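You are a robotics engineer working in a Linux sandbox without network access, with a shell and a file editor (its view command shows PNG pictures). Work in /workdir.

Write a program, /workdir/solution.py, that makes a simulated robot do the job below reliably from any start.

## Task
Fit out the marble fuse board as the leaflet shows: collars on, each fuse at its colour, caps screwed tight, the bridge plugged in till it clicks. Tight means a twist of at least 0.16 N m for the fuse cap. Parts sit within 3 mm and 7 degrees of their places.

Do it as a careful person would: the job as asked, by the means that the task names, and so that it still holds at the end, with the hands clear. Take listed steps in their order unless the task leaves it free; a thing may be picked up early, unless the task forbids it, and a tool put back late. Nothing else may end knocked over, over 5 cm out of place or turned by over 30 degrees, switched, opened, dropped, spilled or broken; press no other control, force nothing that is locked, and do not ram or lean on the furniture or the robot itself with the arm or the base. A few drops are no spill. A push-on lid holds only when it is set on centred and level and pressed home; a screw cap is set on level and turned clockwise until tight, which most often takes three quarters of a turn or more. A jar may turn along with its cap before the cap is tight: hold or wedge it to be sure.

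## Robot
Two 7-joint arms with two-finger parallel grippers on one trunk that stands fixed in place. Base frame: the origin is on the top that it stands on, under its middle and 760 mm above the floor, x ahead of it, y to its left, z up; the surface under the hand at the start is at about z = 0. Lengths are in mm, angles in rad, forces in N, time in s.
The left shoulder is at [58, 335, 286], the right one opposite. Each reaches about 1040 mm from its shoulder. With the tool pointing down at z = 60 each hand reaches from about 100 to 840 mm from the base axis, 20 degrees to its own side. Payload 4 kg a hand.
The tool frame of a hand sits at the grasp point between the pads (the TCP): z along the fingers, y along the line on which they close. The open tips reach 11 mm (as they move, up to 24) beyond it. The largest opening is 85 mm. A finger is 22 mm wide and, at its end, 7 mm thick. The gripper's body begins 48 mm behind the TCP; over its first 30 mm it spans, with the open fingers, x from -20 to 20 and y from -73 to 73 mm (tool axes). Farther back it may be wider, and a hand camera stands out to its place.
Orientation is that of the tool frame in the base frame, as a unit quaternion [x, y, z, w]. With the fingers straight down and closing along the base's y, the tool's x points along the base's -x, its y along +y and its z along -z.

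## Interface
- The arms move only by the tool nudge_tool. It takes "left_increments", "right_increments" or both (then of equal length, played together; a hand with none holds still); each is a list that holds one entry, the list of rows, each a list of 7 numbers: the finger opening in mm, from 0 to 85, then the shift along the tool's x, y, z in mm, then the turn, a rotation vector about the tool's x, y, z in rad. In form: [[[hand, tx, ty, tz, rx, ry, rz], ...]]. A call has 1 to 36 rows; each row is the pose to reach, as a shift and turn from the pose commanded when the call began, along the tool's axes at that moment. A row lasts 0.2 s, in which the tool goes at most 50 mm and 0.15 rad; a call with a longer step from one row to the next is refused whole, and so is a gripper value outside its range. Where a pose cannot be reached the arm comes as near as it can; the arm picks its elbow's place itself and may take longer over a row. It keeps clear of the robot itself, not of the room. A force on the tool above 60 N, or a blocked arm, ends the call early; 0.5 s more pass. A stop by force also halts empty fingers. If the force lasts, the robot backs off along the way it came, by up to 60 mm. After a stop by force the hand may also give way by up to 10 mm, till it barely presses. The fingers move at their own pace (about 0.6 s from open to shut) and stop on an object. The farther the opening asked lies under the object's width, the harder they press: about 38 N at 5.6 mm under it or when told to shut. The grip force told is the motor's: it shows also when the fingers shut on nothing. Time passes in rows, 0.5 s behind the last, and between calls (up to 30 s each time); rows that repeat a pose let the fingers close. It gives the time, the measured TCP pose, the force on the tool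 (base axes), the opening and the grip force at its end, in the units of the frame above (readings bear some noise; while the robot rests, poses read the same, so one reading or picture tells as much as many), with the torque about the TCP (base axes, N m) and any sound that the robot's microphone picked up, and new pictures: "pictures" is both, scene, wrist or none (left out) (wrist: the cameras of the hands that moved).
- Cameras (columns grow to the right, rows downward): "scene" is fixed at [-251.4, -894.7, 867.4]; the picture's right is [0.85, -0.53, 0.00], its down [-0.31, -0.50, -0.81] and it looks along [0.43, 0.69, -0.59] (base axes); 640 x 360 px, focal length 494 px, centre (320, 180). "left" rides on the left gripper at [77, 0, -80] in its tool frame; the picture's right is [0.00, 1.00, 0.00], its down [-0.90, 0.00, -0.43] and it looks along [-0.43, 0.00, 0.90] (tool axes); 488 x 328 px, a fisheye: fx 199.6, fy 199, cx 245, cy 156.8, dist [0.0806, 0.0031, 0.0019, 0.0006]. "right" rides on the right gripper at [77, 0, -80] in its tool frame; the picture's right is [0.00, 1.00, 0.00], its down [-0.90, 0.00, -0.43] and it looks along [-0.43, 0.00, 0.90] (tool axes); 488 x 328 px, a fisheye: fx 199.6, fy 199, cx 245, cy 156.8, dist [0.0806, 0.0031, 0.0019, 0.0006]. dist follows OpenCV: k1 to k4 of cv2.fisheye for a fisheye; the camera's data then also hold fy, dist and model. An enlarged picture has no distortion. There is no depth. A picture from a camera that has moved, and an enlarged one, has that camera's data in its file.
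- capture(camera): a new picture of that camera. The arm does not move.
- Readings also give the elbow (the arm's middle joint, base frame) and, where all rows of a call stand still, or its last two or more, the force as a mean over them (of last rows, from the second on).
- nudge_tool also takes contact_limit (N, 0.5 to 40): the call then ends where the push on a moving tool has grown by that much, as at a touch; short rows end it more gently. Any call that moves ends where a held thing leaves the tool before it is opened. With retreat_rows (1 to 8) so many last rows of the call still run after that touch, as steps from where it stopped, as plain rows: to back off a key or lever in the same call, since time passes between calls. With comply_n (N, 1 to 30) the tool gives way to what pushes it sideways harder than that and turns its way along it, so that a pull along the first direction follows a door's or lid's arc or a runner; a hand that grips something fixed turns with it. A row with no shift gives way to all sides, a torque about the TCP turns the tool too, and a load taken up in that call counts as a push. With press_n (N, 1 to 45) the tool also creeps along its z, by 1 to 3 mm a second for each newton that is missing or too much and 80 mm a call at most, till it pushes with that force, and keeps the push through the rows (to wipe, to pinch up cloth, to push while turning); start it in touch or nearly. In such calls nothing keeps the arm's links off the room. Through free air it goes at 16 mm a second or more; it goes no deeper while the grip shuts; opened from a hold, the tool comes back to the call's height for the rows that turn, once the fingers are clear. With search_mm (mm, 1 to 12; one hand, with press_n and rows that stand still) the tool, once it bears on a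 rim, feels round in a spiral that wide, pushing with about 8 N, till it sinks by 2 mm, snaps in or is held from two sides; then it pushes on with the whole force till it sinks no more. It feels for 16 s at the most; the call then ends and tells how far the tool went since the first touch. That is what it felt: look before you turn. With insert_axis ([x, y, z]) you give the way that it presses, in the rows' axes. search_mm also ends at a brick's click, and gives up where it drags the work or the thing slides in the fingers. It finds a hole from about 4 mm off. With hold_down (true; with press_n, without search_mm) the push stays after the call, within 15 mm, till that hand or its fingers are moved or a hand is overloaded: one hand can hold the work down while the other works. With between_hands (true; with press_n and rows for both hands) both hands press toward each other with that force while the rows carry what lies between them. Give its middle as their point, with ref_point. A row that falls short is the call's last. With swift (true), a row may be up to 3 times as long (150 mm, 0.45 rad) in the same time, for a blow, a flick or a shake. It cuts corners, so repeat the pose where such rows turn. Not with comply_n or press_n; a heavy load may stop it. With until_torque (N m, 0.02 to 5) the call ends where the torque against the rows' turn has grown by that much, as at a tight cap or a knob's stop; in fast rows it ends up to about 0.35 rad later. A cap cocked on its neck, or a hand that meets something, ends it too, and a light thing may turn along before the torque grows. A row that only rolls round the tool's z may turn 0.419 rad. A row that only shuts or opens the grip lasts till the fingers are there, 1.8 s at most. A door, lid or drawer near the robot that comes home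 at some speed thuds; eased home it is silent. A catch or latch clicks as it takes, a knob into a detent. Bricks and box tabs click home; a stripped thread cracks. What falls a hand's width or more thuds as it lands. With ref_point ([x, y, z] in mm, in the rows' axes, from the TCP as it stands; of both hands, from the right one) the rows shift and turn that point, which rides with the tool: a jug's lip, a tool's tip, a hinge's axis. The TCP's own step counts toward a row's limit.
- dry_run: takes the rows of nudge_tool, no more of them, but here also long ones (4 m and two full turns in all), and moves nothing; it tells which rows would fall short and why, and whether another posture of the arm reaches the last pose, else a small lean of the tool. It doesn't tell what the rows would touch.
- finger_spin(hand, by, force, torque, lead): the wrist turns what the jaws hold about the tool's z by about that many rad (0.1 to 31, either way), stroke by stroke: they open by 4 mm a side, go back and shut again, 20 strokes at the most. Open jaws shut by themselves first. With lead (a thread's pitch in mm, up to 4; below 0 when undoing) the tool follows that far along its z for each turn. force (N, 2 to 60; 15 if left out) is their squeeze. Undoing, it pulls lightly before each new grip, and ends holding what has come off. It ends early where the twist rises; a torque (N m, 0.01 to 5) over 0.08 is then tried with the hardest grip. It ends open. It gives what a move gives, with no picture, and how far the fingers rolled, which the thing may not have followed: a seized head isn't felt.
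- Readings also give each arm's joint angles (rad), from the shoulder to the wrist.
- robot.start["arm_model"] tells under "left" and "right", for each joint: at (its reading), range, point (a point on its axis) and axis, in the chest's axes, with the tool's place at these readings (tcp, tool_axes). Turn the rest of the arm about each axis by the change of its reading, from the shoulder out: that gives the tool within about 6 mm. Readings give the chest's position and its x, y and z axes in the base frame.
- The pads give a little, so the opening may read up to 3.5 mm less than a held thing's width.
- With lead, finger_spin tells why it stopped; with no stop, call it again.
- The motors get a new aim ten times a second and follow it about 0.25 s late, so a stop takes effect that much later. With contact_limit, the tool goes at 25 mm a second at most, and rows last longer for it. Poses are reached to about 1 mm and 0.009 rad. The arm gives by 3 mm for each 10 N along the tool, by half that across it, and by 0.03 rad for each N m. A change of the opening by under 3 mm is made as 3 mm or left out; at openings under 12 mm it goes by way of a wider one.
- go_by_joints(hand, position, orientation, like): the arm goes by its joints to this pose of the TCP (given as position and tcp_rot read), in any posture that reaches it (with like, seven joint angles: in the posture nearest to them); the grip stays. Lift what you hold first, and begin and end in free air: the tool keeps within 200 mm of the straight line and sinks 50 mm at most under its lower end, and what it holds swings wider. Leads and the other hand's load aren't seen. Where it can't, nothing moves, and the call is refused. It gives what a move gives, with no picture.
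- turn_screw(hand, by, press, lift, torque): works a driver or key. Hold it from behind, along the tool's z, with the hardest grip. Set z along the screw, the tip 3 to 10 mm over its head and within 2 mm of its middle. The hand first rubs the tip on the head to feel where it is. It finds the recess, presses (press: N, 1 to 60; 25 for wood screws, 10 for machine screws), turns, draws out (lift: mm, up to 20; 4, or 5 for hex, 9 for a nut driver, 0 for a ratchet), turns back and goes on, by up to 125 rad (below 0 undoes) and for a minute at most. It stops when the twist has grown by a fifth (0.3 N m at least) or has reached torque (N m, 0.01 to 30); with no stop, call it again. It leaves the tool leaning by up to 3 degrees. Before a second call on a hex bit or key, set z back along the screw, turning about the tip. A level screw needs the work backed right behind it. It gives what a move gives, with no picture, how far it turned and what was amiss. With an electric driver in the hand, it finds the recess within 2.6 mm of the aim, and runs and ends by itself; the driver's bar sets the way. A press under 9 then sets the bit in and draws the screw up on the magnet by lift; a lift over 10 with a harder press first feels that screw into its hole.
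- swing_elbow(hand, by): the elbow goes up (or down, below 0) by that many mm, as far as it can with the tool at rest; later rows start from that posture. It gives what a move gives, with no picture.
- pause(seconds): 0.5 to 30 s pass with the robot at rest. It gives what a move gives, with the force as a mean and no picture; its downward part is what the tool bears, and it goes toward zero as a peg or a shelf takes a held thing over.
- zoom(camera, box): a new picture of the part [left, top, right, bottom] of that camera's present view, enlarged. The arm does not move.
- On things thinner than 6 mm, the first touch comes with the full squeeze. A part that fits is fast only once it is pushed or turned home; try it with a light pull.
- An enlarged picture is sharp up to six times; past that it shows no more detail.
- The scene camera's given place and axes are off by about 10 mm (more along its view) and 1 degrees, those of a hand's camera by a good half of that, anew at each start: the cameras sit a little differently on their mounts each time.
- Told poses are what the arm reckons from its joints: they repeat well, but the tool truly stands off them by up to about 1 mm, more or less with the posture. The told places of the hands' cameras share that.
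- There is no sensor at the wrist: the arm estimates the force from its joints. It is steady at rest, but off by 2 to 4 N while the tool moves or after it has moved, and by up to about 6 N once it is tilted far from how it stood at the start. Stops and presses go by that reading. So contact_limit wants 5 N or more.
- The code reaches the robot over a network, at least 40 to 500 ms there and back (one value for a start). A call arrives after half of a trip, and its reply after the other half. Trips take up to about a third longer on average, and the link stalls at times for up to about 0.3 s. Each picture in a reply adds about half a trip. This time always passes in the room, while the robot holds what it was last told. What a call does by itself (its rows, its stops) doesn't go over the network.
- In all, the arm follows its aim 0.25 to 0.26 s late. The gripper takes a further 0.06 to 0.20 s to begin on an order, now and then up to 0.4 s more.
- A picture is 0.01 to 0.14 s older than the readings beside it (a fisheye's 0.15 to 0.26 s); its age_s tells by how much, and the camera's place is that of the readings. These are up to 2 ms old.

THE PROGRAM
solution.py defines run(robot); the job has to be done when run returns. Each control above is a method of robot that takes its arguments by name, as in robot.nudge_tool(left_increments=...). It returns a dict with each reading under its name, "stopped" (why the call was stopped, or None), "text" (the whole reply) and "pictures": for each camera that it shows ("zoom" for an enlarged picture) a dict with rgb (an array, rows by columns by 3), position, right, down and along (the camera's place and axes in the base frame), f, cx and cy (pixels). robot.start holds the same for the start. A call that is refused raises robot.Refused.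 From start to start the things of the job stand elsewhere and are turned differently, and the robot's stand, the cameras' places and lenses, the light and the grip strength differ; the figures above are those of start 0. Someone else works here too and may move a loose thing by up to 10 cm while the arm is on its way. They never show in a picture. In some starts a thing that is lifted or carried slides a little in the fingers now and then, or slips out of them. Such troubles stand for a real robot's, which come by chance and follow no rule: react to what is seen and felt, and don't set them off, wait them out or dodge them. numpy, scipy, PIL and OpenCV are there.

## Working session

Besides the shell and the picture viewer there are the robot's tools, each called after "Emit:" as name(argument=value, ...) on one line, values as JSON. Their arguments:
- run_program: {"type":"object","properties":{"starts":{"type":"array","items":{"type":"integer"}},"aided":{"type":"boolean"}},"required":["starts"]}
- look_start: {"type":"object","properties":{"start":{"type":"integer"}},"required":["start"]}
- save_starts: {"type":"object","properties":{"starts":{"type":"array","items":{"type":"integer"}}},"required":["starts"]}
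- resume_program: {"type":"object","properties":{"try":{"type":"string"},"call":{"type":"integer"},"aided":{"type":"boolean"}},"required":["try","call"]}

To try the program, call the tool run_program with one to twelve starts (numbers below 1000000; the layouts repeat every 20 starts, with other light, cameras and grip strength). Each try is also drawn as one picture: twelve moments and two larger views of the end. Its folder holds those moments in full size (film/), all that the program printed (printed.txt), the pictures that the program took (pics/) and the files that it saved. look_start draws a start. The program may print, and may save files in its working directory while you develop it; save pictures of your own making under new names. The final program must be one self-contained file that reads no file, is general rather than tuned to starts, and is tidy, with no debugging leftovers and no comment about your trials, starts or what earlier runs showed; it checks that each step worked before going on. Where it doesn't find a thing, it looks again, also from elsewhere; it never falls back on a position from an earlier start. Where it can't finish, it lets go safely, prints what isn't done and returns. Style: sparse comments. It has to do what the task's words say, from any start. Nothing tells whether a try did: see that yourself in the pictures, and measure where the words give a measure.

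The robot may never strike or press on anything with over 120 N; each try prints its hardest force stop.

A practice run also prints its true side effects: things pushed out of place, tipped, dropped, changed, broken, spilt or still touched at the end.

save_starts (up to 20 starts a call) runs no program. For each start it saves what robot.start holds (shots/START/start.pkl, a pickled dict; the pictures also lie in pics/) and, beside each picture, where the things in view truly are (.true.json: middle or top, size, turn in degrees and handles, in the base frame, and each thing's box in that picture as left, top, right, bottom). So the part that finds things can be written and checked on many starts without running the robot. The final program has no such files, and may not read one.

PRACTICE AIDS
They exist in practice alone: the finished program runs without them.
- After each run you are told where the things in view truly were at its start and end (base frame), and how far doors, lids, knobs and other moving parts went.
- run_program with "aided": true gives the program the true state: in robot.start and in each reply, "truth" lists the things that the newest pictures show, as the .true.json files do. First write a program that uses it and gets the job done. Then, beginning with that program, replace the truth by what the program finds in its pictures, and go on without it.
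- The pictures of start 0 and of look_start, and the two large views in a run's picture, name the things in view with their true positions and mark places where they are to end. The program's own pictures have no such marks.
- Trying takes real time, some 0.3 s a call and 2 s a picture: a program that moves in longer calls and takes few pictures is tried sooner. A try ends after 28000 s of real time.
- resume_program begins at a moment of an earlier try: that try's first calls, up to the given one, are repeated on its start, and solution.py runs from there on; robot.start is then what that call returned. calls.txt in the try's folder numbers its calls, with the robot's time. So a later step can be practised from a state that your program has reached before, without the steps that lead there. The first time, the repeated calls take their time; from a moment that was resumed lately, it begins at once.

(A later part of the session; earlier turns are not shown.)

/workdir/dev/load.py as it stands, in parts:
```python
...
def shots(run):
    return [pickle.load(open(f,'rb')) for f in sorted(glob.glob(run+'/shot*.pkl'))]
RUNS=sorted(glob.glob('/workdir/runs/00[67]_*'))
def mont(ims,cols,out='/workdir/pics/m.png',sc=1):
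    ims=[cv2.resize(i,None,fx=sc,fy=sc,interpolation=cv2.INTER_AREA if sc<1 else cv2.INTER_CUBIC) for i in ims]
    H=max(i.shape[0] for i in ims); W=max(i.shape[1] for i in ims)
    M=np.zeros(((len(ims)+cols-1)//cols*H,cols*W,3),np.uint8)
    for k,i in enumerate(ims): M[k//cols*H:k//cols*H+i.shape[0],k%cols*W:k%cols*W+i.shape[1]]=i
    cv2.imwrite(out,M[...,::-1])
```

View /workdir/pics/m.png

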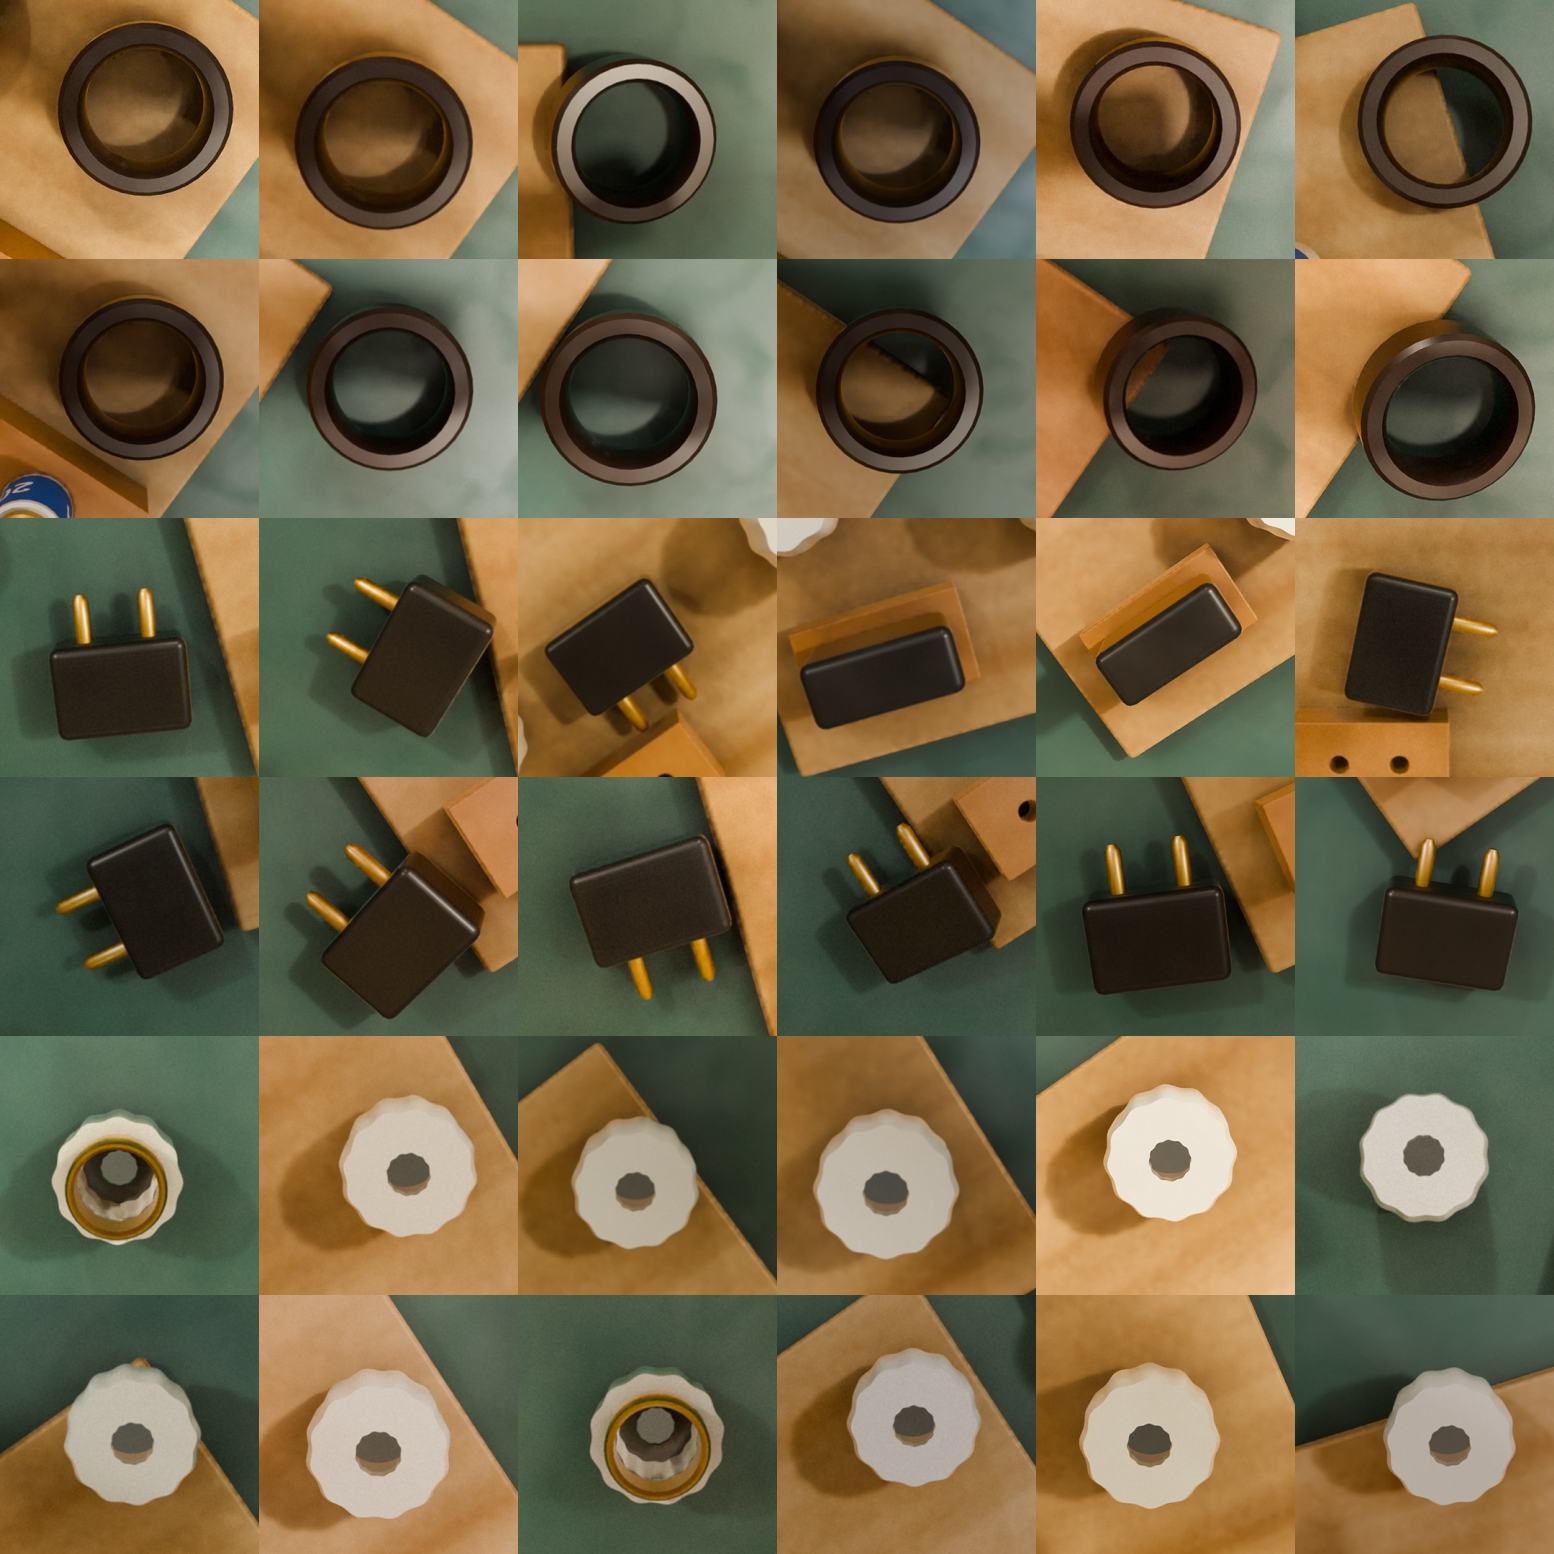

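```bash
cd /workdir && ls && ls src dev runs && cat src/a_head.py src/b_solid.py src/d_arm.py
```

```text
dev
pics
runs
shots
solution.py
src
start0
summ.py
dev:
exp_data.py
exp_lib.py
kin0.py
lib0.py
load.py
mont.py
sc.py
t_ik.py
t_ik2.py
tri.py
v1.py

runs:
002_start2
003_start2
004_start2
005_start3
006_start22
006_start26
006_start32
006_start38
007_start23
007_start24
007_start25
007_start28
007_start29
007_start30
007_start33
007_start39

src:
a_head.py
b_solid.py
d_arm.py
"""Fits out the marble fuse board: collars, fuses, caps, bridge.

Every thing is found by fitting a small solid model to pictures of the hand cameras.
Lengths are in mm and angles in rad; a pose is a 4 x 4 matrix.
"""
import itertools

import cv2
import numpy as np
from scipy import ndimage
from scipy.spatial.transform import Rotation

HANDS = ('left', 'right')
OTHER = {'left': 'right', 'right': 'left'}
X, Y, Z = np.eye(3)


def shift(x=0.0, y=0.0, z=0.0):
    pose = np.eye(4)
    pose[:3, 3] = x, y, z
    return pose


def turn(vector):
    pose = np.eye(4)
    pose[:3, :3] = Rotation.from_rotvec(vector).as_matrix()
    return pose


def rotvec(pose):
    return Rotation.from_matrix(pose[..., :3, :3]).as_rotvec()


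def apply(pose, points):
    return points @ np.swapaxes(pose[..., :3, :3], -1, -2) + (pose[..., None, :3, 3] if pose.ndim > 2 else pose[:3, 3])


def unit(v):
    return v / (np.linalg.norm(v, axis=-1, keepdims=True) + 1e-12)


def wrap(angle):
    return (angle + np.pi) % (2 * np.pi) - np.pi


def downward(yaw, lean=0.0):
    """Tool pointing down; a positive lean raises the side that carries the camera."""
    return turn(Z * yaw) @ np.diag([-1.0, 1.0, -1.0, 1.0]) @ turn(Y * lean)


inv = np.linalg.inv
norm = np.linalg.norm


# ---------------------------------------------------------------- solid models

OTHER_STUFF, WHITE, BRASS, DARK, GREEN, RED, BLUE, WOOD, TABLE, GREY, BLOCK = range(11)
HIDDEN = -1


def box(stuff, x, y, z, bevel=0.0):
    return 'box', (x[0], y[0], z[0], x[1], y[1], z[1], bevel, stuff)


def tube(stuff, z, radius, bore=0.0, at=(0.0, 0.0)):
    low, high = radius if isinstance(radius, tuple) else (radius, radius)
    return 'tube', (*at, *z, low, high, bore, stuff)


class Solid:
    """Boxes and upright, possibly tapered or hollow cylinders, each of one stuff."""

    def __init__(self, *pieces, pitch=2.0):
        self.boxes = np.array([p for kind, p in pieces if kind == 'box'], float).reshape(-1, 8)
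        self.tubes = np.array([p for kind, p in pieces if kind == 'tube'], float).reshape(-1, 8)
        self.stuff = np.r_[self.boxes[:, 7], self.tubes[:, 7]].astype(int)
        self.pitch = pitch
        edges = [e for b in self.boxes for e in self.box_edges(b)] + [e for t in self.tubes for e in self.rims(t)]
        self.edges = np.concatenate(edges)
        self.low, self.high = self.edges[:, :3].min(0), self.edges[:, :3].max(0)
        self.middle = (self.low + self.high) / 2
        self.radius = norm(self.edges[:, :3] - self.middle, axis=1).max()

    def spread(self, length):
        count = int(np.clip(length / self.pitch, 1, 48))
        return (np.arange(count) + 0.5) / count

    def box_edges(self, b):
        """Rows of place, direction, the way in to the centre of the bevel, and its radius."""
        for k, i, j in ((0, 1, 2), (1, 2, 0), (2, 0, 1)):
            s = self.spread(b[k + 3] - b[k] - 2 * b[6])
            for high_i, high_j in itertools.product((0, 1), repeat=2):
                rows = np.zeros((len(s), 10))
                rows[:, k] = b[k] + b[6] + s * (b[k + 3] - b[k] - 2 * b[6])
                rows[:, [i, j, 3 + k, 9]] = b[i + 3 * high_i], b[j + 3 * high_j], 1, b[6]
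                rows[:, [6 + i, 6 + j]] = b[6] * (1 - 2 * high_i), b[6] * (1 - 2 * high_j)
                yield rows

    def rims(self, t):
        for z, r in ((t[2], t[4]), (t[3], t[5]), (t[2], t[6]), (t[3], t[6])):
            if r > 0:
                a = 2 * np.pi * self.spread(max(2 * np.pi * r, 12 * self.pitch))
                rows = np.zeros((len(a), 10))
                rows[:, :5] = np.c_[t[0] + r * np.cos(a), t[1] + r * np.sin(a), 0 * a + z, -np.sin(a), np.cos(a)]
                yield rows

    def outline(self, eye):
        """All edges, with the flanks of the cylinders as they are seen from the eye."""
        rows = [self.edges]
        for x, y, z0, z1, r0, r1, _, _ in self.tubes[self.tubes[:, 3] - self.tubes[:, 2] > 1.5]:
            to = eye - (x, y, z0)
            cosine = (r0 + (r1 - r0) * to[2] / (z1 - z0)) / (norm(to[:2]) + 1e-9)
            s = self.spread(z1 - z0)[:, None]
            for sign in (1, -1) if abs(cosine) < 1 else ():
                a = np.arctan2(to[1], to[0]) + sign * np.arccos(cosine)
                low, high = (np.array([x + r * np.cos(a), y + r * np.sin(a), z]) for r, z in ((r0, z0), (r1, z1)))
                rows.append(np.c_[low + s * (high - low), 0 * s + unit(high - low), np.zeros((len(s), 4))])
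        return np.concatenate(rows)

    def cast(self, eye, rays):
        """Distance to the first hit, and its stuff, for each ray."""
        rays = np.where(np.abs(rays) < 1e-7, 1e-7, rays).astype(np.float32)
        dx, dy, dz = rays.T[:, :, None]
        near = ((self.boxes[:, :3] - eye).astype(np.float32)[None] / rays[:, None]).T
        far = ((self.boxes[:, 3:6] - eye).astype(np.float32)[None] / rays[:, None]).T
        enter, leave = np.minimum(near, far).max(0).T, np.maximum(near, far).min(0).T
        hits = [np.where((enter <= leave) & (enter > 0), enter, np.inf)]
        if len(self.tubes):
            x, y, z0, z1, r0, r1, bore, _ = (self.tubes - [*eye, eye[2], 0, 0, 0, 0]).T.astype(np.float32)
            slope = (r1 - r0) / (z1 - z0)
            best = np.full((len(rays), len(x)), np.inf, np.float32)
            for z, r in ((z0, r0), (z1, r1)):
                t = z / dz
                off = (t * dx - x) ** 2 + (t * dy - y) ** 2
                best = np.where((off <= r * r) & (off >= bore * bore) & (t > 0) & (t < best), t, best)
            for r, k, sign in ((r0 - slope * z0, slope, -1), (bore, 0 * slope, 1)):
                a = dx * dx + dy * dy - (k * dz) ** 2 + 1e-9
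                b = dx * x + dy * y + k * r * dz
                square = b * b - a * (x * x + y * y - r * r)
                t = (b + sign * np.sqrt(np.maximum(square, 0))) / a
                best = np.where((square > 0) & (t * dz >= z0) & (t * dz <= z1) & (t > 0) & (t < best), t, best)
            hits.append(best)
        hits = np.concatenate(hits, 1)
        far = hits.min(1)
        return far, np.where(np.isfinite(far), self.stuff[hits.argmin(1)], OTHER_STUFF)

    def distance(self, points):
        """Signed distance from the surface, with the bores filled."""
        best = np.full(points.shape[:-1], np.inf, np.float32)
        x, y, z = np.moveaxis(points, -1, 0)
        gaps = [(np.maximum(b[0] - x, x - b[3]), np.maximum(b[1] - y, y - b[4]), np.maximum(b[2] - z, z - b[5]))
                for b in self.boxes]
        gaps += [(np.hypot(x - t[0], y - t[1]) - max(t[4], t[5]), np.maximum(t[2] - z, z - t[3])) for t in self.tubes]
        for gap in gaps:
            gap = np.array(gap)
            best = np.minimum(best, norm(np.maximum(gap, 0), axis=0) + np.minimum(gap.max(0), 0))
        return best


def cast_all(things, eye, rays):
    """Like Solid.cast for pairs of solid and pose; also tells which of them was hit."""
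    far, stuff, which = np.full(len(rays), np.inf), np.zeros(len(rays), int), np.full(len(rays), -1)
    for k, (solid, pose) in enumerate(things):
        to = apply(pose, solid.middle) - eye
        near = np.flatnonzero(to @ to - np.maximum(rays @ to, 0) ** 2 < solid.radius ** 2 + 25)
        t, s = solid.cast(apply(inv(pose), eye), rays[near] @ pose[:3, :3])
        front = t < far[near]
        far[near[front]], stuff[near[front]], which[near[front]] = t[front], s[front], k
    return far, stuff, which


# ---------------------------------------------------------------- kinematics

class Arm:
    def __init__(self, start, hand):
        model = start['arm_model'][hand]
        chest = shift(*start['chest position'])
        chest[:3, :3] = np.array(start['chest axes']).T
        self.at = np.array(model['at'])
        self.range = np.array(model['range'])
        self.points = apply(chest, np.array(model['point']))
        self.axes = unit(np.array(model['axis']) @ chest[:3, :3].T)
        self.tool = shift(*model['tcp'])
        self.tool[:3, :3] = Rotation.from_matrix(np.array(model['tool_axes']).T).as_matrix()
        self.tool = chest @ self.tool
        self.shoulder = np.array([*self.points[0, :2], self.points[1, 2]])
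        self.upper = norm(self.points[3] - self.points[1])
        self.fore = norm(self.points[5] - self.points[3])
        self.hand = norm(self.tool[:3, 3] - self.points[5])

    def forward(self, q):
        """Joint places, joint axes and tool poses for rows of joint angles."""
        frame = np.tile(np.eye(4), (len(q), 1, 1))
        points, axes = [], []
        for point, axis, by in zip(self.points, self.axes, (q - self.at).T):
            points.append(frame[:, :3, :3] @ point + frame[:, :3, 3])
            axes.append(frame[:, :3, :3] @ axis)
            k = np.cross(np.eye(3), axis)
            step = np.tile(np.eye(4), (len(q), 1, 1))
            step[:, :3, :3] += np.sin(by)[:, None, None] * k + (1 - np.cos(by))[:, None, None] * (k @ k)
            step[:, :3, 3] = point - step[:, :3, :3] @ point
            frame = frame @ step
        return np.stack(points, 1), np.stack(axes, 1), frame @ self.tool

    def solve(self, poses, swivel, seed=None):
        """Joint angles with the elbow swung out of its highest place by swivel, and their room to the stops."""
        reach = poses[:, :3, 3] - self.hand * poses[:, :3, 2] - self.shoulder
        side = unit(np.cross(Z, reach))
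        up = np.cross(unit(reach), side)
        normal = side * np.cos(swivel)[:, None] - up * np.sin(swivel)[:, None]
        q = self.guess(reach) if seed is None else seed.copy()
        for _ in range(22 if seed is None else 10):
            points, axes, tool = self.forward(q)
            error = np.c_[(poses[:, :3, 3] - tool[:, :3, 3]) / 300,
                          rotvec(poses[:, :3, :3] @ np.swapaxes(tool[:, :3, :3], 1, 2)),
                          np.sum(normal * (self.shoulder - points[:, 3]), 1) / 600]
            elbow = np.sum(np.cross(axes, points[:, 3:4] - points) * normal[:, None], 2) * (np.arange(7) < 3)
            jac = np.concatenate([np.cross(axes, tool[:, None, :3, 3] - points) / 300, axes, elbow[..., None] / 600], 2)
            step = np.linalg.solve(jac @ np.swapaxes(jac, 1, 2) + 3e-4 * np.eye(7), jac @ error[..., None])[..., 0]
            q += step / np.maximum(1, np.abs(step).max(1, keepdims=True) / 0.6)
        if seed is None:
            flipped = np.abs(wrap(q[:, 4])) > 2.2
            q[flipped, 4:] = q[flipped, 4:] * [1, -1, 1] + [np.pi, 0, np.pi]
            q = wrap(q)
        room = np.minimum(q - self.range[:, 0], self.range[:, 1] - q)
        room[:, 3] *= 3
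        return q, np.where(norm(error[:, :6], axis=1) < 0.01, room.min(1), -1.0)

    def guess(self, reach):
        far = np.clip(norm(reach, axis=1), 200, self.upper + self.fore - 5)
        bend = np.arccos((far ** 2 - self.upper ** 2 - self.fore ** 2) / (2 * self.upper * self.fore))
        rise = np.arctan2(self.fore * np.sin(bend), self.upper + self.fore * np.cos(bend))
        q = np.zeros((len(reach), 7))
        q[:, 0] = np.arctan2(reach[:, 1], reach[:, 0]) * np.sign(self.axes[0, 2])
        q[:, 1] = np.arctan2(norm(reach[:, :2], axis=1), reach[:, 2]) - rise
        q[:, 3] = bend
        q[:, 5] = np.clip(np.pi - q[:, 1] - bend, 0.5, 2.0)
        return q
```

```bash
cd /workdir && cat dev/exp_lib.py dev/exp_data.py dev/load.py dev/mont.py summ.py
```

```text
import pickle, time
class Dev:
    def __init__(s, robot):
        s.r = robot; s.last = robot.start; s.grip = {'left': 85., 'right': 85.}; s.n = 0
        s.arm = {h: Arm(robot.start, h) for h in HANDS}
        s.mount = {}
        for h in HANDS:
            c = robot.start['pictures'][h]; T = shift(*c['position']); T[:3, :3] = np.stack([c['right'], c['down'], c['along']], 1)
            s.mount[h] = inv(s.pose(h)) @ T
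    def pose(s, h):
        T = shift(*s.last[h + '_position']); T[:3, :3] = Rotation.from_quat(s.last[h + '_tcp_rot']).as_matrix(); return T
    def q(s, h): return np.array(s.last[h + '_joint angles'])
    def goto(s, h, Ts, sw=(0, -0.3, 0.3, -0.55, 0.55)):
        Ts = np.array(Ts).reshape(-1, 4, 4)
        TT = np.repeat(Ts, len(sw), 0); S = np.tile(sw, len(Ts)).astype(float)
        q, room = s.arm[h].solve(TT, S)
        cost = np.abs(S) + 0.2 * np.abs(q - s.q(h)).sum(1) + 100 * (room < 0.12) + 5 * np.maximum(0, 0.3 - room) + 0.02 * (np.arange(len(TT)) // len(sw))
        k = cost.argmin()
        if room[k] < 0.05: print('unreachable', h, Ts[0][:3, 3]); return False
        t0 = s.last['t']; q0 = s.q(h)
        try:
            s.last = s.r.go_by_joints(hand=h, position=TT[k][:3, 3].tolist(), orientation=Rotation.from_matrix(TT[k][:3, :3]).as_quat().tolist(), like=q[k].tolist())
        except s.r.Refused as e:
            print('REFUSED', h, e, q0, q[k].round(2)); return False
        D = inv(TT[k]) @ s.pose(h)
        print('goto', h, TT[k][:3, 3].round(), 'dq', (q[k] - q0).round(2), 'qerr', np.abs(s.q(h) - q[k]).max().round(3), 'err', D[:3, 3].round(1), norm(rotvec(D)).round(3), 'dt', round(s.last['t'] - t0, 1), s.last['stopped'])
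        return True
    def fingers(s, h, w):
        s.grip[h] = w
        s.last = s.r.nudge_tool(**{h + '_increments': [[[w, 0, 0, 0, 0, 0, 0]] * 3]})
    def cam_poses(s, h, P, dist, yaws, lean, aim=0.0):
        out = []
        for y in yaws:
            T = downward(y, lean); C = T @ s.mount[h]
            d = C[:3, :3] @ np.array([0, -np.sin(aim), np.cos(aim)])
            out.append(shift(*(np.array(P, float) - dist * d - C[:3, 3])) @ T)
        return out
    def shot(s, h, P, half, tag='', box=None):
        c = s.r.start['pictures'][h]
        if box is None:
            v = apply(inv(s.pose(h) @ s.mount[h]), np.array(P, float))
            r = np.hypot(v[0], v[1]) + 1e-9; t = np.arctan2(r, v[2]); k = c['dist']
            u = v[:2] / r * t * (1 + k[0] * t**2 + k[1] * t**4) * c['f'] + [c['cx'], c['cy']]
            w = max(30, c['f'] * half / norm(v))
            box = [max(0, u[0] - w), max(0, u[1] - w), min(488, u[0] + w), min(328, u[1] + w)]
        r = s.r.zoom(camera=h, box=[int(round(b)) for b in box])
        s.n += 1
        with open('shot%03d.pkl' % s.n, 'wb') as f:
            pickle.dump(dict(pic=r['pictures']['zoom'], truth=r.get('truth'), tool=s.pose(h), mount=s.mount[h], hand=h, tag=tag, width=s.last[h + '_width'], other=s.pose(OTHER[h]), aim=P), f)
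        return r
    def swivel(s, h):
        a = s.arm[h]; P, A, T = a.forward(s.q(h)[None]); reach = P[0, 5] - a.shoulder; side = unit(np.cross(Z, reach)); up = np.cross(unit(reach), side); e = P[0, 3] - a.shoulder
        return np.arctan2(e @ side, e @ up)
    def plan(s, h, Ts):
        sw = (0, -0.3, 0.3, -0.55, 0.55)
        Ts = np.array(Ts).reshape(-1, 4, 4)
        TT = np.repeat(Ts, len(sw), 0); S = np.tile(sw, len(Ts)).astype(float)
        q, room = s.arm[h].solve(TT, S)
        cost = np.abs(S - s.swivel(h)) + 0.5 * np.abs(q - s.q(h)).max(1) + 100 * (room < 0.12) + 5 * np.maximum(0, 0.3 - room) + 0.02 * (np.arange(len(TT)) // len(sw))
        k = cost.argmin()
        if room[k] < 0.05: print('unreachable', h, Ts[0][:3, 3]); return None
        u = np.linspace(0, 1, 121)
        T = s.arm[h].forward(s.q(h) + u[:, None] * (q[k] - s.q(h)))[2]
        T[:, 2, 3] = np.maximum(T[:, 2, 3], T[0, 2, 3] + u * (T[-1, 2, 3] - T[0, 2, 3]))
        T[-1] = TT[k]; T[0] = s.pose(h)
        D = inv(T[:-1]) @ T[1:]
        c = np.r_[0, np.cumsum(np.maximum(norm(D[:, :3, 3], axis=1) / 42, norm(rotvec(D), axis=1) / 0.128))]
        n = int(np.ceil(c[-1]))
        return T[np.minimum(120, np.searchsorted(c, np.arange(1, n + 1) * c[-1] / n))], q[k], S[k]
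    def travel(s, **goals):
        plans = {h: s.plan(h, T) for h, T in goals.items()}
        if any(p is None for p in plans.values()): return False
        n = max(len(p[0]) for p in plans.values()); t0 = s.last['t']
        for a in range(0, n, 20):
            kw = {}
            for h, p in plans.items():
                D = inv(s.pose(h)) @ p[0][np.minimum(np.arange(a, min(n, a + 20)), len(p[0]) - 1)]
                kw[h + '_increments'] = [np.c_[np.full(len(D), s.grip[h]), D[:, :3, 3], rotvec(D)].tolist()]
            s.last = s.r.nudge_tool(**kw)
            if s.last['stopped']: print('STOP', s.last['stopped']); return False
        for h, p in plans.items():
            D = inv(p[0][-1]) @ s.pose(h)
            print('travel', h, p[0][-1][:3, 3].round(), 'rows', n, 'dt', round(s.last['t'] - t0, 1), 'err', D[:3, 3].round(1), norm(rotvec(D)).round(3), 'sw', p[2], round(s.swivel(h), 2), 'q', s.q(h))
        return True

import sys
def scene_shot(g,h):
    c=g.r.start['pictures']['scene']; P=apply(g.pose(h),np.array([20,0,-70.]))-c['position']; z=P@c['along']; u=np.array([P@c['right'],P@c['down']])*c['f']/z+[c['cx'],c['cy']]; w=130*c['f']/z
    try:
        r=g.r.zoom(camera='scene',box=[int(max(0,u[0]-w)),int(max(0,u[1]-w)),int(min(640,u[0]+w)),int(min(360,u[1]+w))]); g.n+=1; pickle.dump(dict(pic=r['pictures']['zoom'],tool=g.pose(h),hand=h,tag='scene'),open('scene%03d.pkl'%g.n,'wb'))
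    except Exception as e: print(e)
def run(robot):
    sys.stdout=open('log.txt','w',buffering=1)
    g = Dev(robot)
    th = {}
    def note(r):
        for t in r['truth']: th[(t['name'], tuple(t['centre']))] = t
    note(robot.start)
    yaws = [0, 0.25, -0.25, 0.5, -0.5]
    if abs(g.swivel('left')) > 0.7:
        g.goto('left', g.cam_poses('left', (360, 280, 0), 400, yaws, 0.44), sw=(0.55,))
    g.travel(left=g.cam_poses('left', (360, 280, 0), 400, yaws, 0.44), right=g.cam_poses('right', (360, -280, 0), 400, yaws, 0.44))
    for h in HANDS:
        note(g.shot(h, None, 0, 'wide', box=[135, 35, 355, 225]))
    B = [t for k, t in th.items() if k[0] == 'marble fuse board'][0]['centre']
    for h in HANDS:
        g.shot(h, (320, 0, 0), 190, 'middle')
    parts = [t for k, t in th.items() if k[0] in ('socket collar', 'fuse cap', 'two pin bridge') or k[0].endswith(' fuse')]
    for t in parts:
        g.shot('left' if t['centre'][1] > B[1] else 'right', t['centre'], 50, 'far ' + t['name'])
    for h, sg in (('right', -1), ('left', 1)):
        for lean, ys, d in ((0.3, [-0.3 * sg, 0, 0.3 * sg], 240), (0.0, [1.1 * sg, -1.3 * sg, 2 * sg], 230)):
            if g.travel(**{h: g.cam_poses(h, B, d, ys, lean, 0.15)}):
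                g.shot(h, B, 125, 'board')
        g.shot(h, apply(g.pose(h), np.zeros(3)), 60, 'fingers')
        if h == 'right': scene_shot(g, h)
        own = [t for t in parts if (t['centre'][1] > B[1]) == (h == 'left')]
        odd = lambda t: -abs(t['tilt']) - (t['foot_top_z'][0] < 5)
        kinds = (('collar',), (' fuse',)) if h == 'left' else (('cap',), ('bridge',))
        for kind in kinds:
            t = sorted([t for t in own if t['name'].endswith(kind[0])], key=odd)[0]
            c = np.array(t['centre'])
            Ts = [shift(*c) @ downward(y, l) @ shift(0, 0, -100) for l in (0.2, 0.35, 0.5) for y in (0, 0.3, -0.3, 0.6, -0.6)]
            if g.travel(**{h: Ts}):
                g.shot(h, c, 50, 'near ' + t['name'])
        if h == 'right':
            g.travel(right=g.cam_poses('right', (340, -330, 0), 330, yaws, 0.44))
import pickle,glob,sys,time,os
def load_src(*names):
    for n in names: exec(open(f'/workdir/src/{n}.py').read(),globals())
load_src('a_head','b_solid')
np.set_printoptions(suppress=True,precision=2,linewidth=170)
def shots(run):
    return [pickle.load(open(f,'rb')) for f in sorted(glob.glob(run+'/shot*.pkl'))]
RUNS=sorted(glob.glob('/workdir/runs/00[67]_*'))
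def mont(ims,cols,out='/workdir/pics/m.png',sc=1):
    ims=[cv2.resize(i,None,fx=sc,fy=sc,interpolation=cv2.INTER_AREA if sc<1 else cv2.INTER_CUBIC) for i in ims]
    H=max(i.shape[0] for i in ims); W=max(i.shape[1] for i in ims)
    M=np.zeros(((len(ims)+cols-1)//cols*H,cols*W,3),np.uint8)
    for k,i in enumerate(ims): M[k//cols*H:k//cols*H+i.shape[0],k%cols*W:k%cols*W+i.shape[1]]=i
    cv2.imwrite(out,M[...,::-1])
import cv2,sys,numpy as np
# usage: mont.py out cols scale rot180 files...
out=sys.argv[1]; cols=int(sys.argv[2]); sc=float(sys.argv[3]); rot=int(sys.argv[4])
ims=[cv2.imread(f) for f in sys.argv[5:]]
ims=[cv2.resize(i,None,fx=sc,fy=sc,interpolation=cv2.INTER_CUBIC if sc>1 else cv2.INTER_AREA) for i in ims]
if rot: ims=[i[::-1,::-1] for i in ims]
H=max(i.shape[0] for i in ims); W=max(i.shape[1] for i in ims)
rows=(len(ims)+cols-1)//cols
M=np.zeros((rows*H,cols*W,3),np.uint8)
for k,i in enumerate(ims):
    i=i.copy(); cv2.putText(i,'/'.join(sys.argv[5+k].split('/')[-3::2])[-28:-4],(3,12),0,0.4,(0,255,255),1)
    M[k//cols*H:k//cols*H+i.shape[0],k%cols*W:k%cols*W+i.shape[1]]=i
cv2.imwrite(out,M)
import json,pickle,glob,sys
for s in range(20):
    th={}
    for c in ['scene','right','left']:
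        for t in json.load(open(f'shots/{s}/pics/000_{c}.true.json'))['things']:
            th[(t['name'],tuple(t['centre']))]=t
    st=pickle.load(open(f'shots/{s}/start.pkl','rb'))
    print('== start',s,'L',st['left_position'],st['left_tcp_rot'],'R',st['right_position'],st['right_tcp_rot'],'chest',st['chest position'],'cam',st['pictures']['scene']['position'])
    for k in sorted(th):
        t=th[k]
        print('   ',t['name'],t['centre'],t.get('size'),t.get('yaw'),t.get('tilt'),t.get('foot_top_z'))
```

```bash
cd /workdir && cat > dev/v2.py <<'EOF'
exec(open('/workdir/dev/load.py').read())
for r in RUNS[:3]:
    S=shots(r)
    print(r,[(s['tag'],s['hand'][0],int(s['pic']['f'])) for s in S])
S=shots(RUNS[0])
for t in S[0]['truth']: print(t)
print(S[0]['pic'].keys())
ims=[s['pic']['rgb'] for r in RUNS[:3] for s in shots(r) if s['tag']=='board']
mont(ims,4,sc=0.9)
EOF
python3 dev/v2.py
```

```text
/workdir/runs/006_start22 [('wide', 'l', 366), ('wide', 'r', 366), ('middle', 'l', 377), ('middle', 'r', 384), ('far socket collar', 'l', 1411), ('far green fuse', 'l', 1562), ('far socket collar', 'l', 1443), ('far red fuse', 'l', 1525), ('far socket collar', 'l', 1373), ('far blue fuse', 'l', 1497), ('far two pin bridge', 'r', 1476), ('far fuse cap', 'r', 1342), ('far fuse cap', 'r', 1508), ('far fuse cap', 'r', 1266), ('board', 'r', 376), ('board', 'r', 363), ('fingers', 'r', 326), ('near fuse cap', 'r', 908), ('near two pin bridge', 'r', 908), ('board', 'l', 381), ('board', 'l', 359), ('fingers', 'l', 329), ('near socket collar', 'l', 918), ('near green fuse', 'l', 900)]
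/workdir/runs/006_start26 [('wide', 'l', 366), ('wide', 'r', 366), ('middle', 'l', 377), ('middle', 'r', 379), ('far socket collar', 'l', 1476), ('far green fuse', 'l', 1596), ('far socket collar', 'l', 1531), ('far red fuse', 'l', 1559), ('far socket collar', 'l', 1495), ('far blue fuse', 'l', 1531), ('far two pin bridge', 'r', 1503), ('far fuse cap', 'r', 1435), ('far fuse cap', 'r', 1511), ('far fuse cap', 'r', 1466), ('board', 'r', 376), ('board', 'r', 359), ('fingers', 'r', 327), ('near fuse cap', 'r', 918), ('near two pin bridge', 'r', 908), ('board', 'l', 383), ('board', 'l', 362), ('fingers', 'l', 327), ('near socket collar', 'l', 917), ('near green fuse', 'l', 908)]
/workdir/runs/006_start32 [('wide', 'l', 366), ('wide', 'r', 366), ('middle', 'l', 387), ('middle', 'r', 382), ('far socket collar', 'l', 1428), ('far green fuse', 'l', 1487), ('far socket collar', 'l', 1418), ('far red fuse', 'l', 1349), ('far socket collar', 'l', 1256), ('far blue fuse', 'l', 1562), ('far two pin bridge', 'r', 1440), ('far fuse cap', 'r', 1378), ('far fuse cap', 'r', 1471), ('far fuse cap', 'r', 1314), ('board', 'r', 384), ('board', 'r', 356), ('fingers', 'r', 329), ('near fuse cap', 'r', 909), ('near two pin bridge', 'r', 909), ('board', 'l', 381), ('board', 'l', 359), ('fingers', 'l', 331), ('near socket collar', 'l', 917), ('near green fuse', 'l', 909)]
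{'name': 'marble fuse board', 'centre': [281.0, 25.0, 30.0], 'size': [214.0, 150.0, 60.0], 'yaw': 80.0, 'tilt': 0, 'foot_top_z': [0.0, 60.0]}
{'name': 'socket collar', 'centre': [225.0, 365.0, 19.0], 'size': [50.0, 50.0, 18.0], 'yaw': -90.0, 'tilt': 0, 'foot_top_z': [10.0, 28.0]}
{'name': 'green fuse', 'centre': [300.0, 290.0, 35.0], 'size': [22.0, 22.0, 50.0], 'yaw': -90.0, 'tilt': 0, 'foot_top_z': [10.0, 60.0]}
{'name': 'socket collar', 'centre': [225.0, 290.0, 19.0], 'size': [50.0, 50.0, 18.0], 'yaw': -90.0, 'tilt': 0, 'foot_top_z': [10.0, 28.0]}
{'name': 'red fuse', 'centre': [300.0, 215.0, 35.0], 'size': [22.0, 22.0, 50.0], 'yaw': -90.0, 'tilt': 0, 'foot_top_z': [10.0, 60.0]}
{'name': 'socket collar', 'centre': [202.0, 219.0, 19.0], 'size': [50.0, 50.0, 18.0], 'yaw': 12.0, 'tilt': 0, 'foot_top_z': [10.0, 28.0]}
{'name': 'blue fuse', 'centre': [300.0, 365.0, 35.0], 'size': [22.0, 22.0, 50.0], 'yaw': -90.0, 'tilt': 0, 'foot_top_z': [10.0, 60.0]}
{'name': 'two pin bridge', 'centre': [284.0, -376.0, 9.0], 'size': [40.0, 18.0, 42.0], 'yaw': 78.0, 'tilt': 90, 'foot_top_z': [0.0, 18.0]}
{'name': 'fuse cap', 'centre': [194.0, -206.0, 28.0], 'size': [38.0, 38.0, 36.0], 'yaw': 162.0, 'tilt': 0, 'foot_top_z': [10.0, 46.0]}
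{'name': 'fuse cap', 'centre': [268.0, -233.0, 28.0], 'size': [38.0, 38.0, 36.0], 'yaw': 36.0, 'tilt': 0, 'foot_top_z': [10.0, 46.0]}
{'name': 'fuse cap', 'centre': [209.0, -427.0, 18.0], 'size': [38.0, 38.0, 36.0], 'yaw': -50.0, 'tilt': 180, 'foot_top_z': [0.0, 36.0]}
{'name': 'nutcracker lever', 'centre': [603.0, 448.0, 200.0], 'handles': [[619.0, 448.0, 296.0]], 'moves': 'turns', 'axis': [0.0, 1.0, 0.0], 'pivot': [575.0, 448.0, 45.0], 'now': 100.0, 'shut_open': [0.0, 100.0]}
{'name': 'fuse rack', 'centre': [260.0, 290.0, 16.0], 'size': [230.0, 150.0, 32.0], 'yaw': -90.0, 'tilt': 0, 'foot_top_z': [0.0, 32.0]}
{'name': 'cap board', 'centre': [260.0, -230.0, 13.0], 'size': [230.0, 150.0, 26.0], 'yaw': -90.0, 'tilt': 0, 'foot_top_z': [0.0, 26.0]}
{'name': 'fuse board leaflet', 'centre': [597.0, -159.0, 133.0], 'size': [420.0, 193.0, 265.0], 'yaw': -87.0, 'tilt': 0, 'foot_top_z': [0.0, 265.0]}
{'name': 'coffee mill crank', 'centre': [600.0, 36.0, 237.0], 'handles': [[600.0, 18.0, 260.0]], 'moves': 'turns', 'axis': [0.0, 1.0, 0.0], 'pivot': [600.0, 68.0, 170.0], 'now': 0.0, 'shut_open': [0.0, 360.0]}
dict_keys(['position', 'right', 'down', 'along', 'f', 'cx', 'cy', 'age_s', 'rgb'])
```

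View /workdir/pics/m.png

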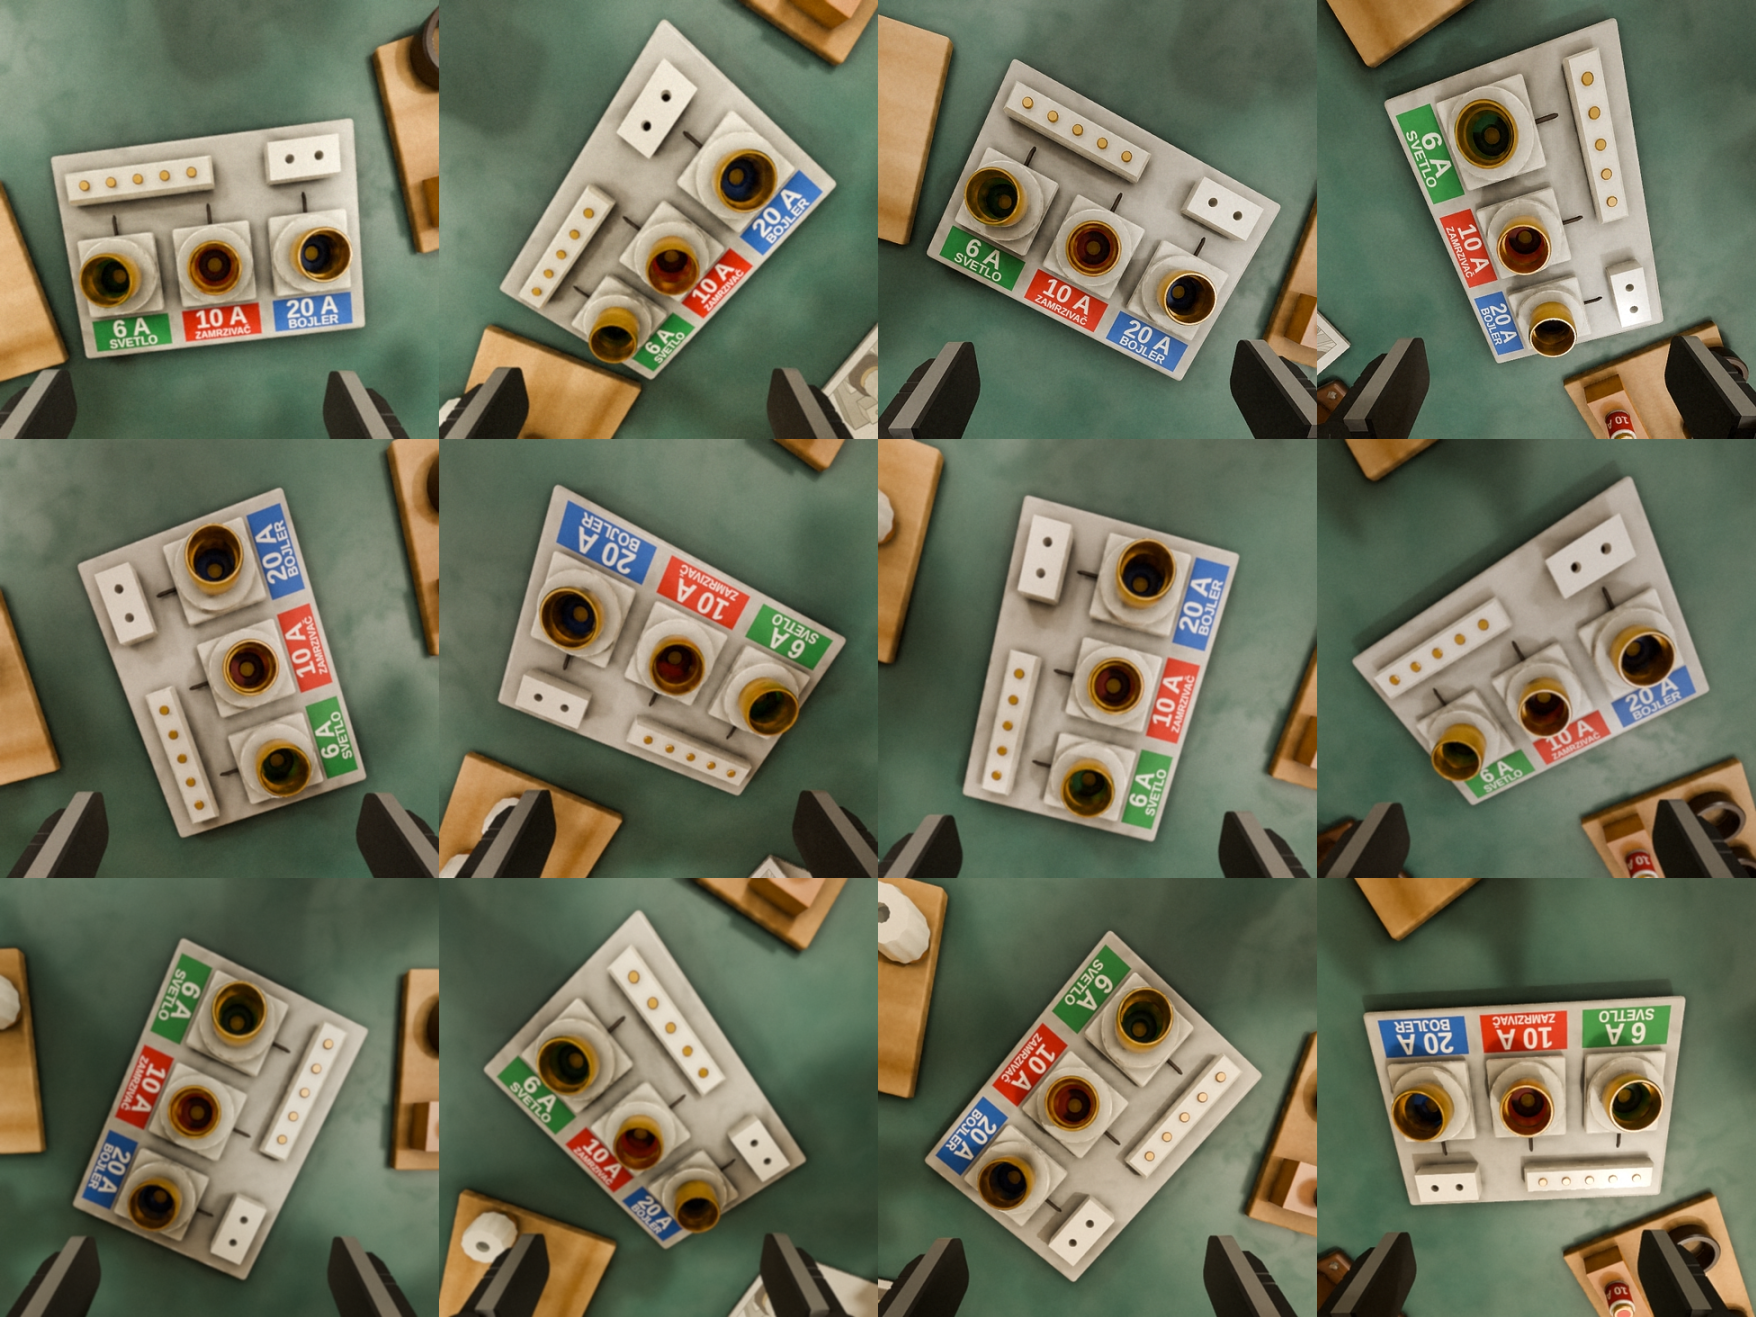

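```bash
cd /workdir && cat > dev/v2.py <<'EOF'
exec(open('/workdir/dev/load.py').read())
ims=[s['pic']['rgb'] for r in RUNS[2:8] for s in shots(r) if s['tag']=='wide']
mont(ims,4,sc=1)
ims=[s['pic']['rgb'] for r in RUNS[0:8] for s in shots(r) if s['tag'].startswith('near')]
mont(ims,8,out='/workdir/pics/m2.png',sc=0.5)
EOF
python3 dev/v2.py
```

```text
(no output)
```

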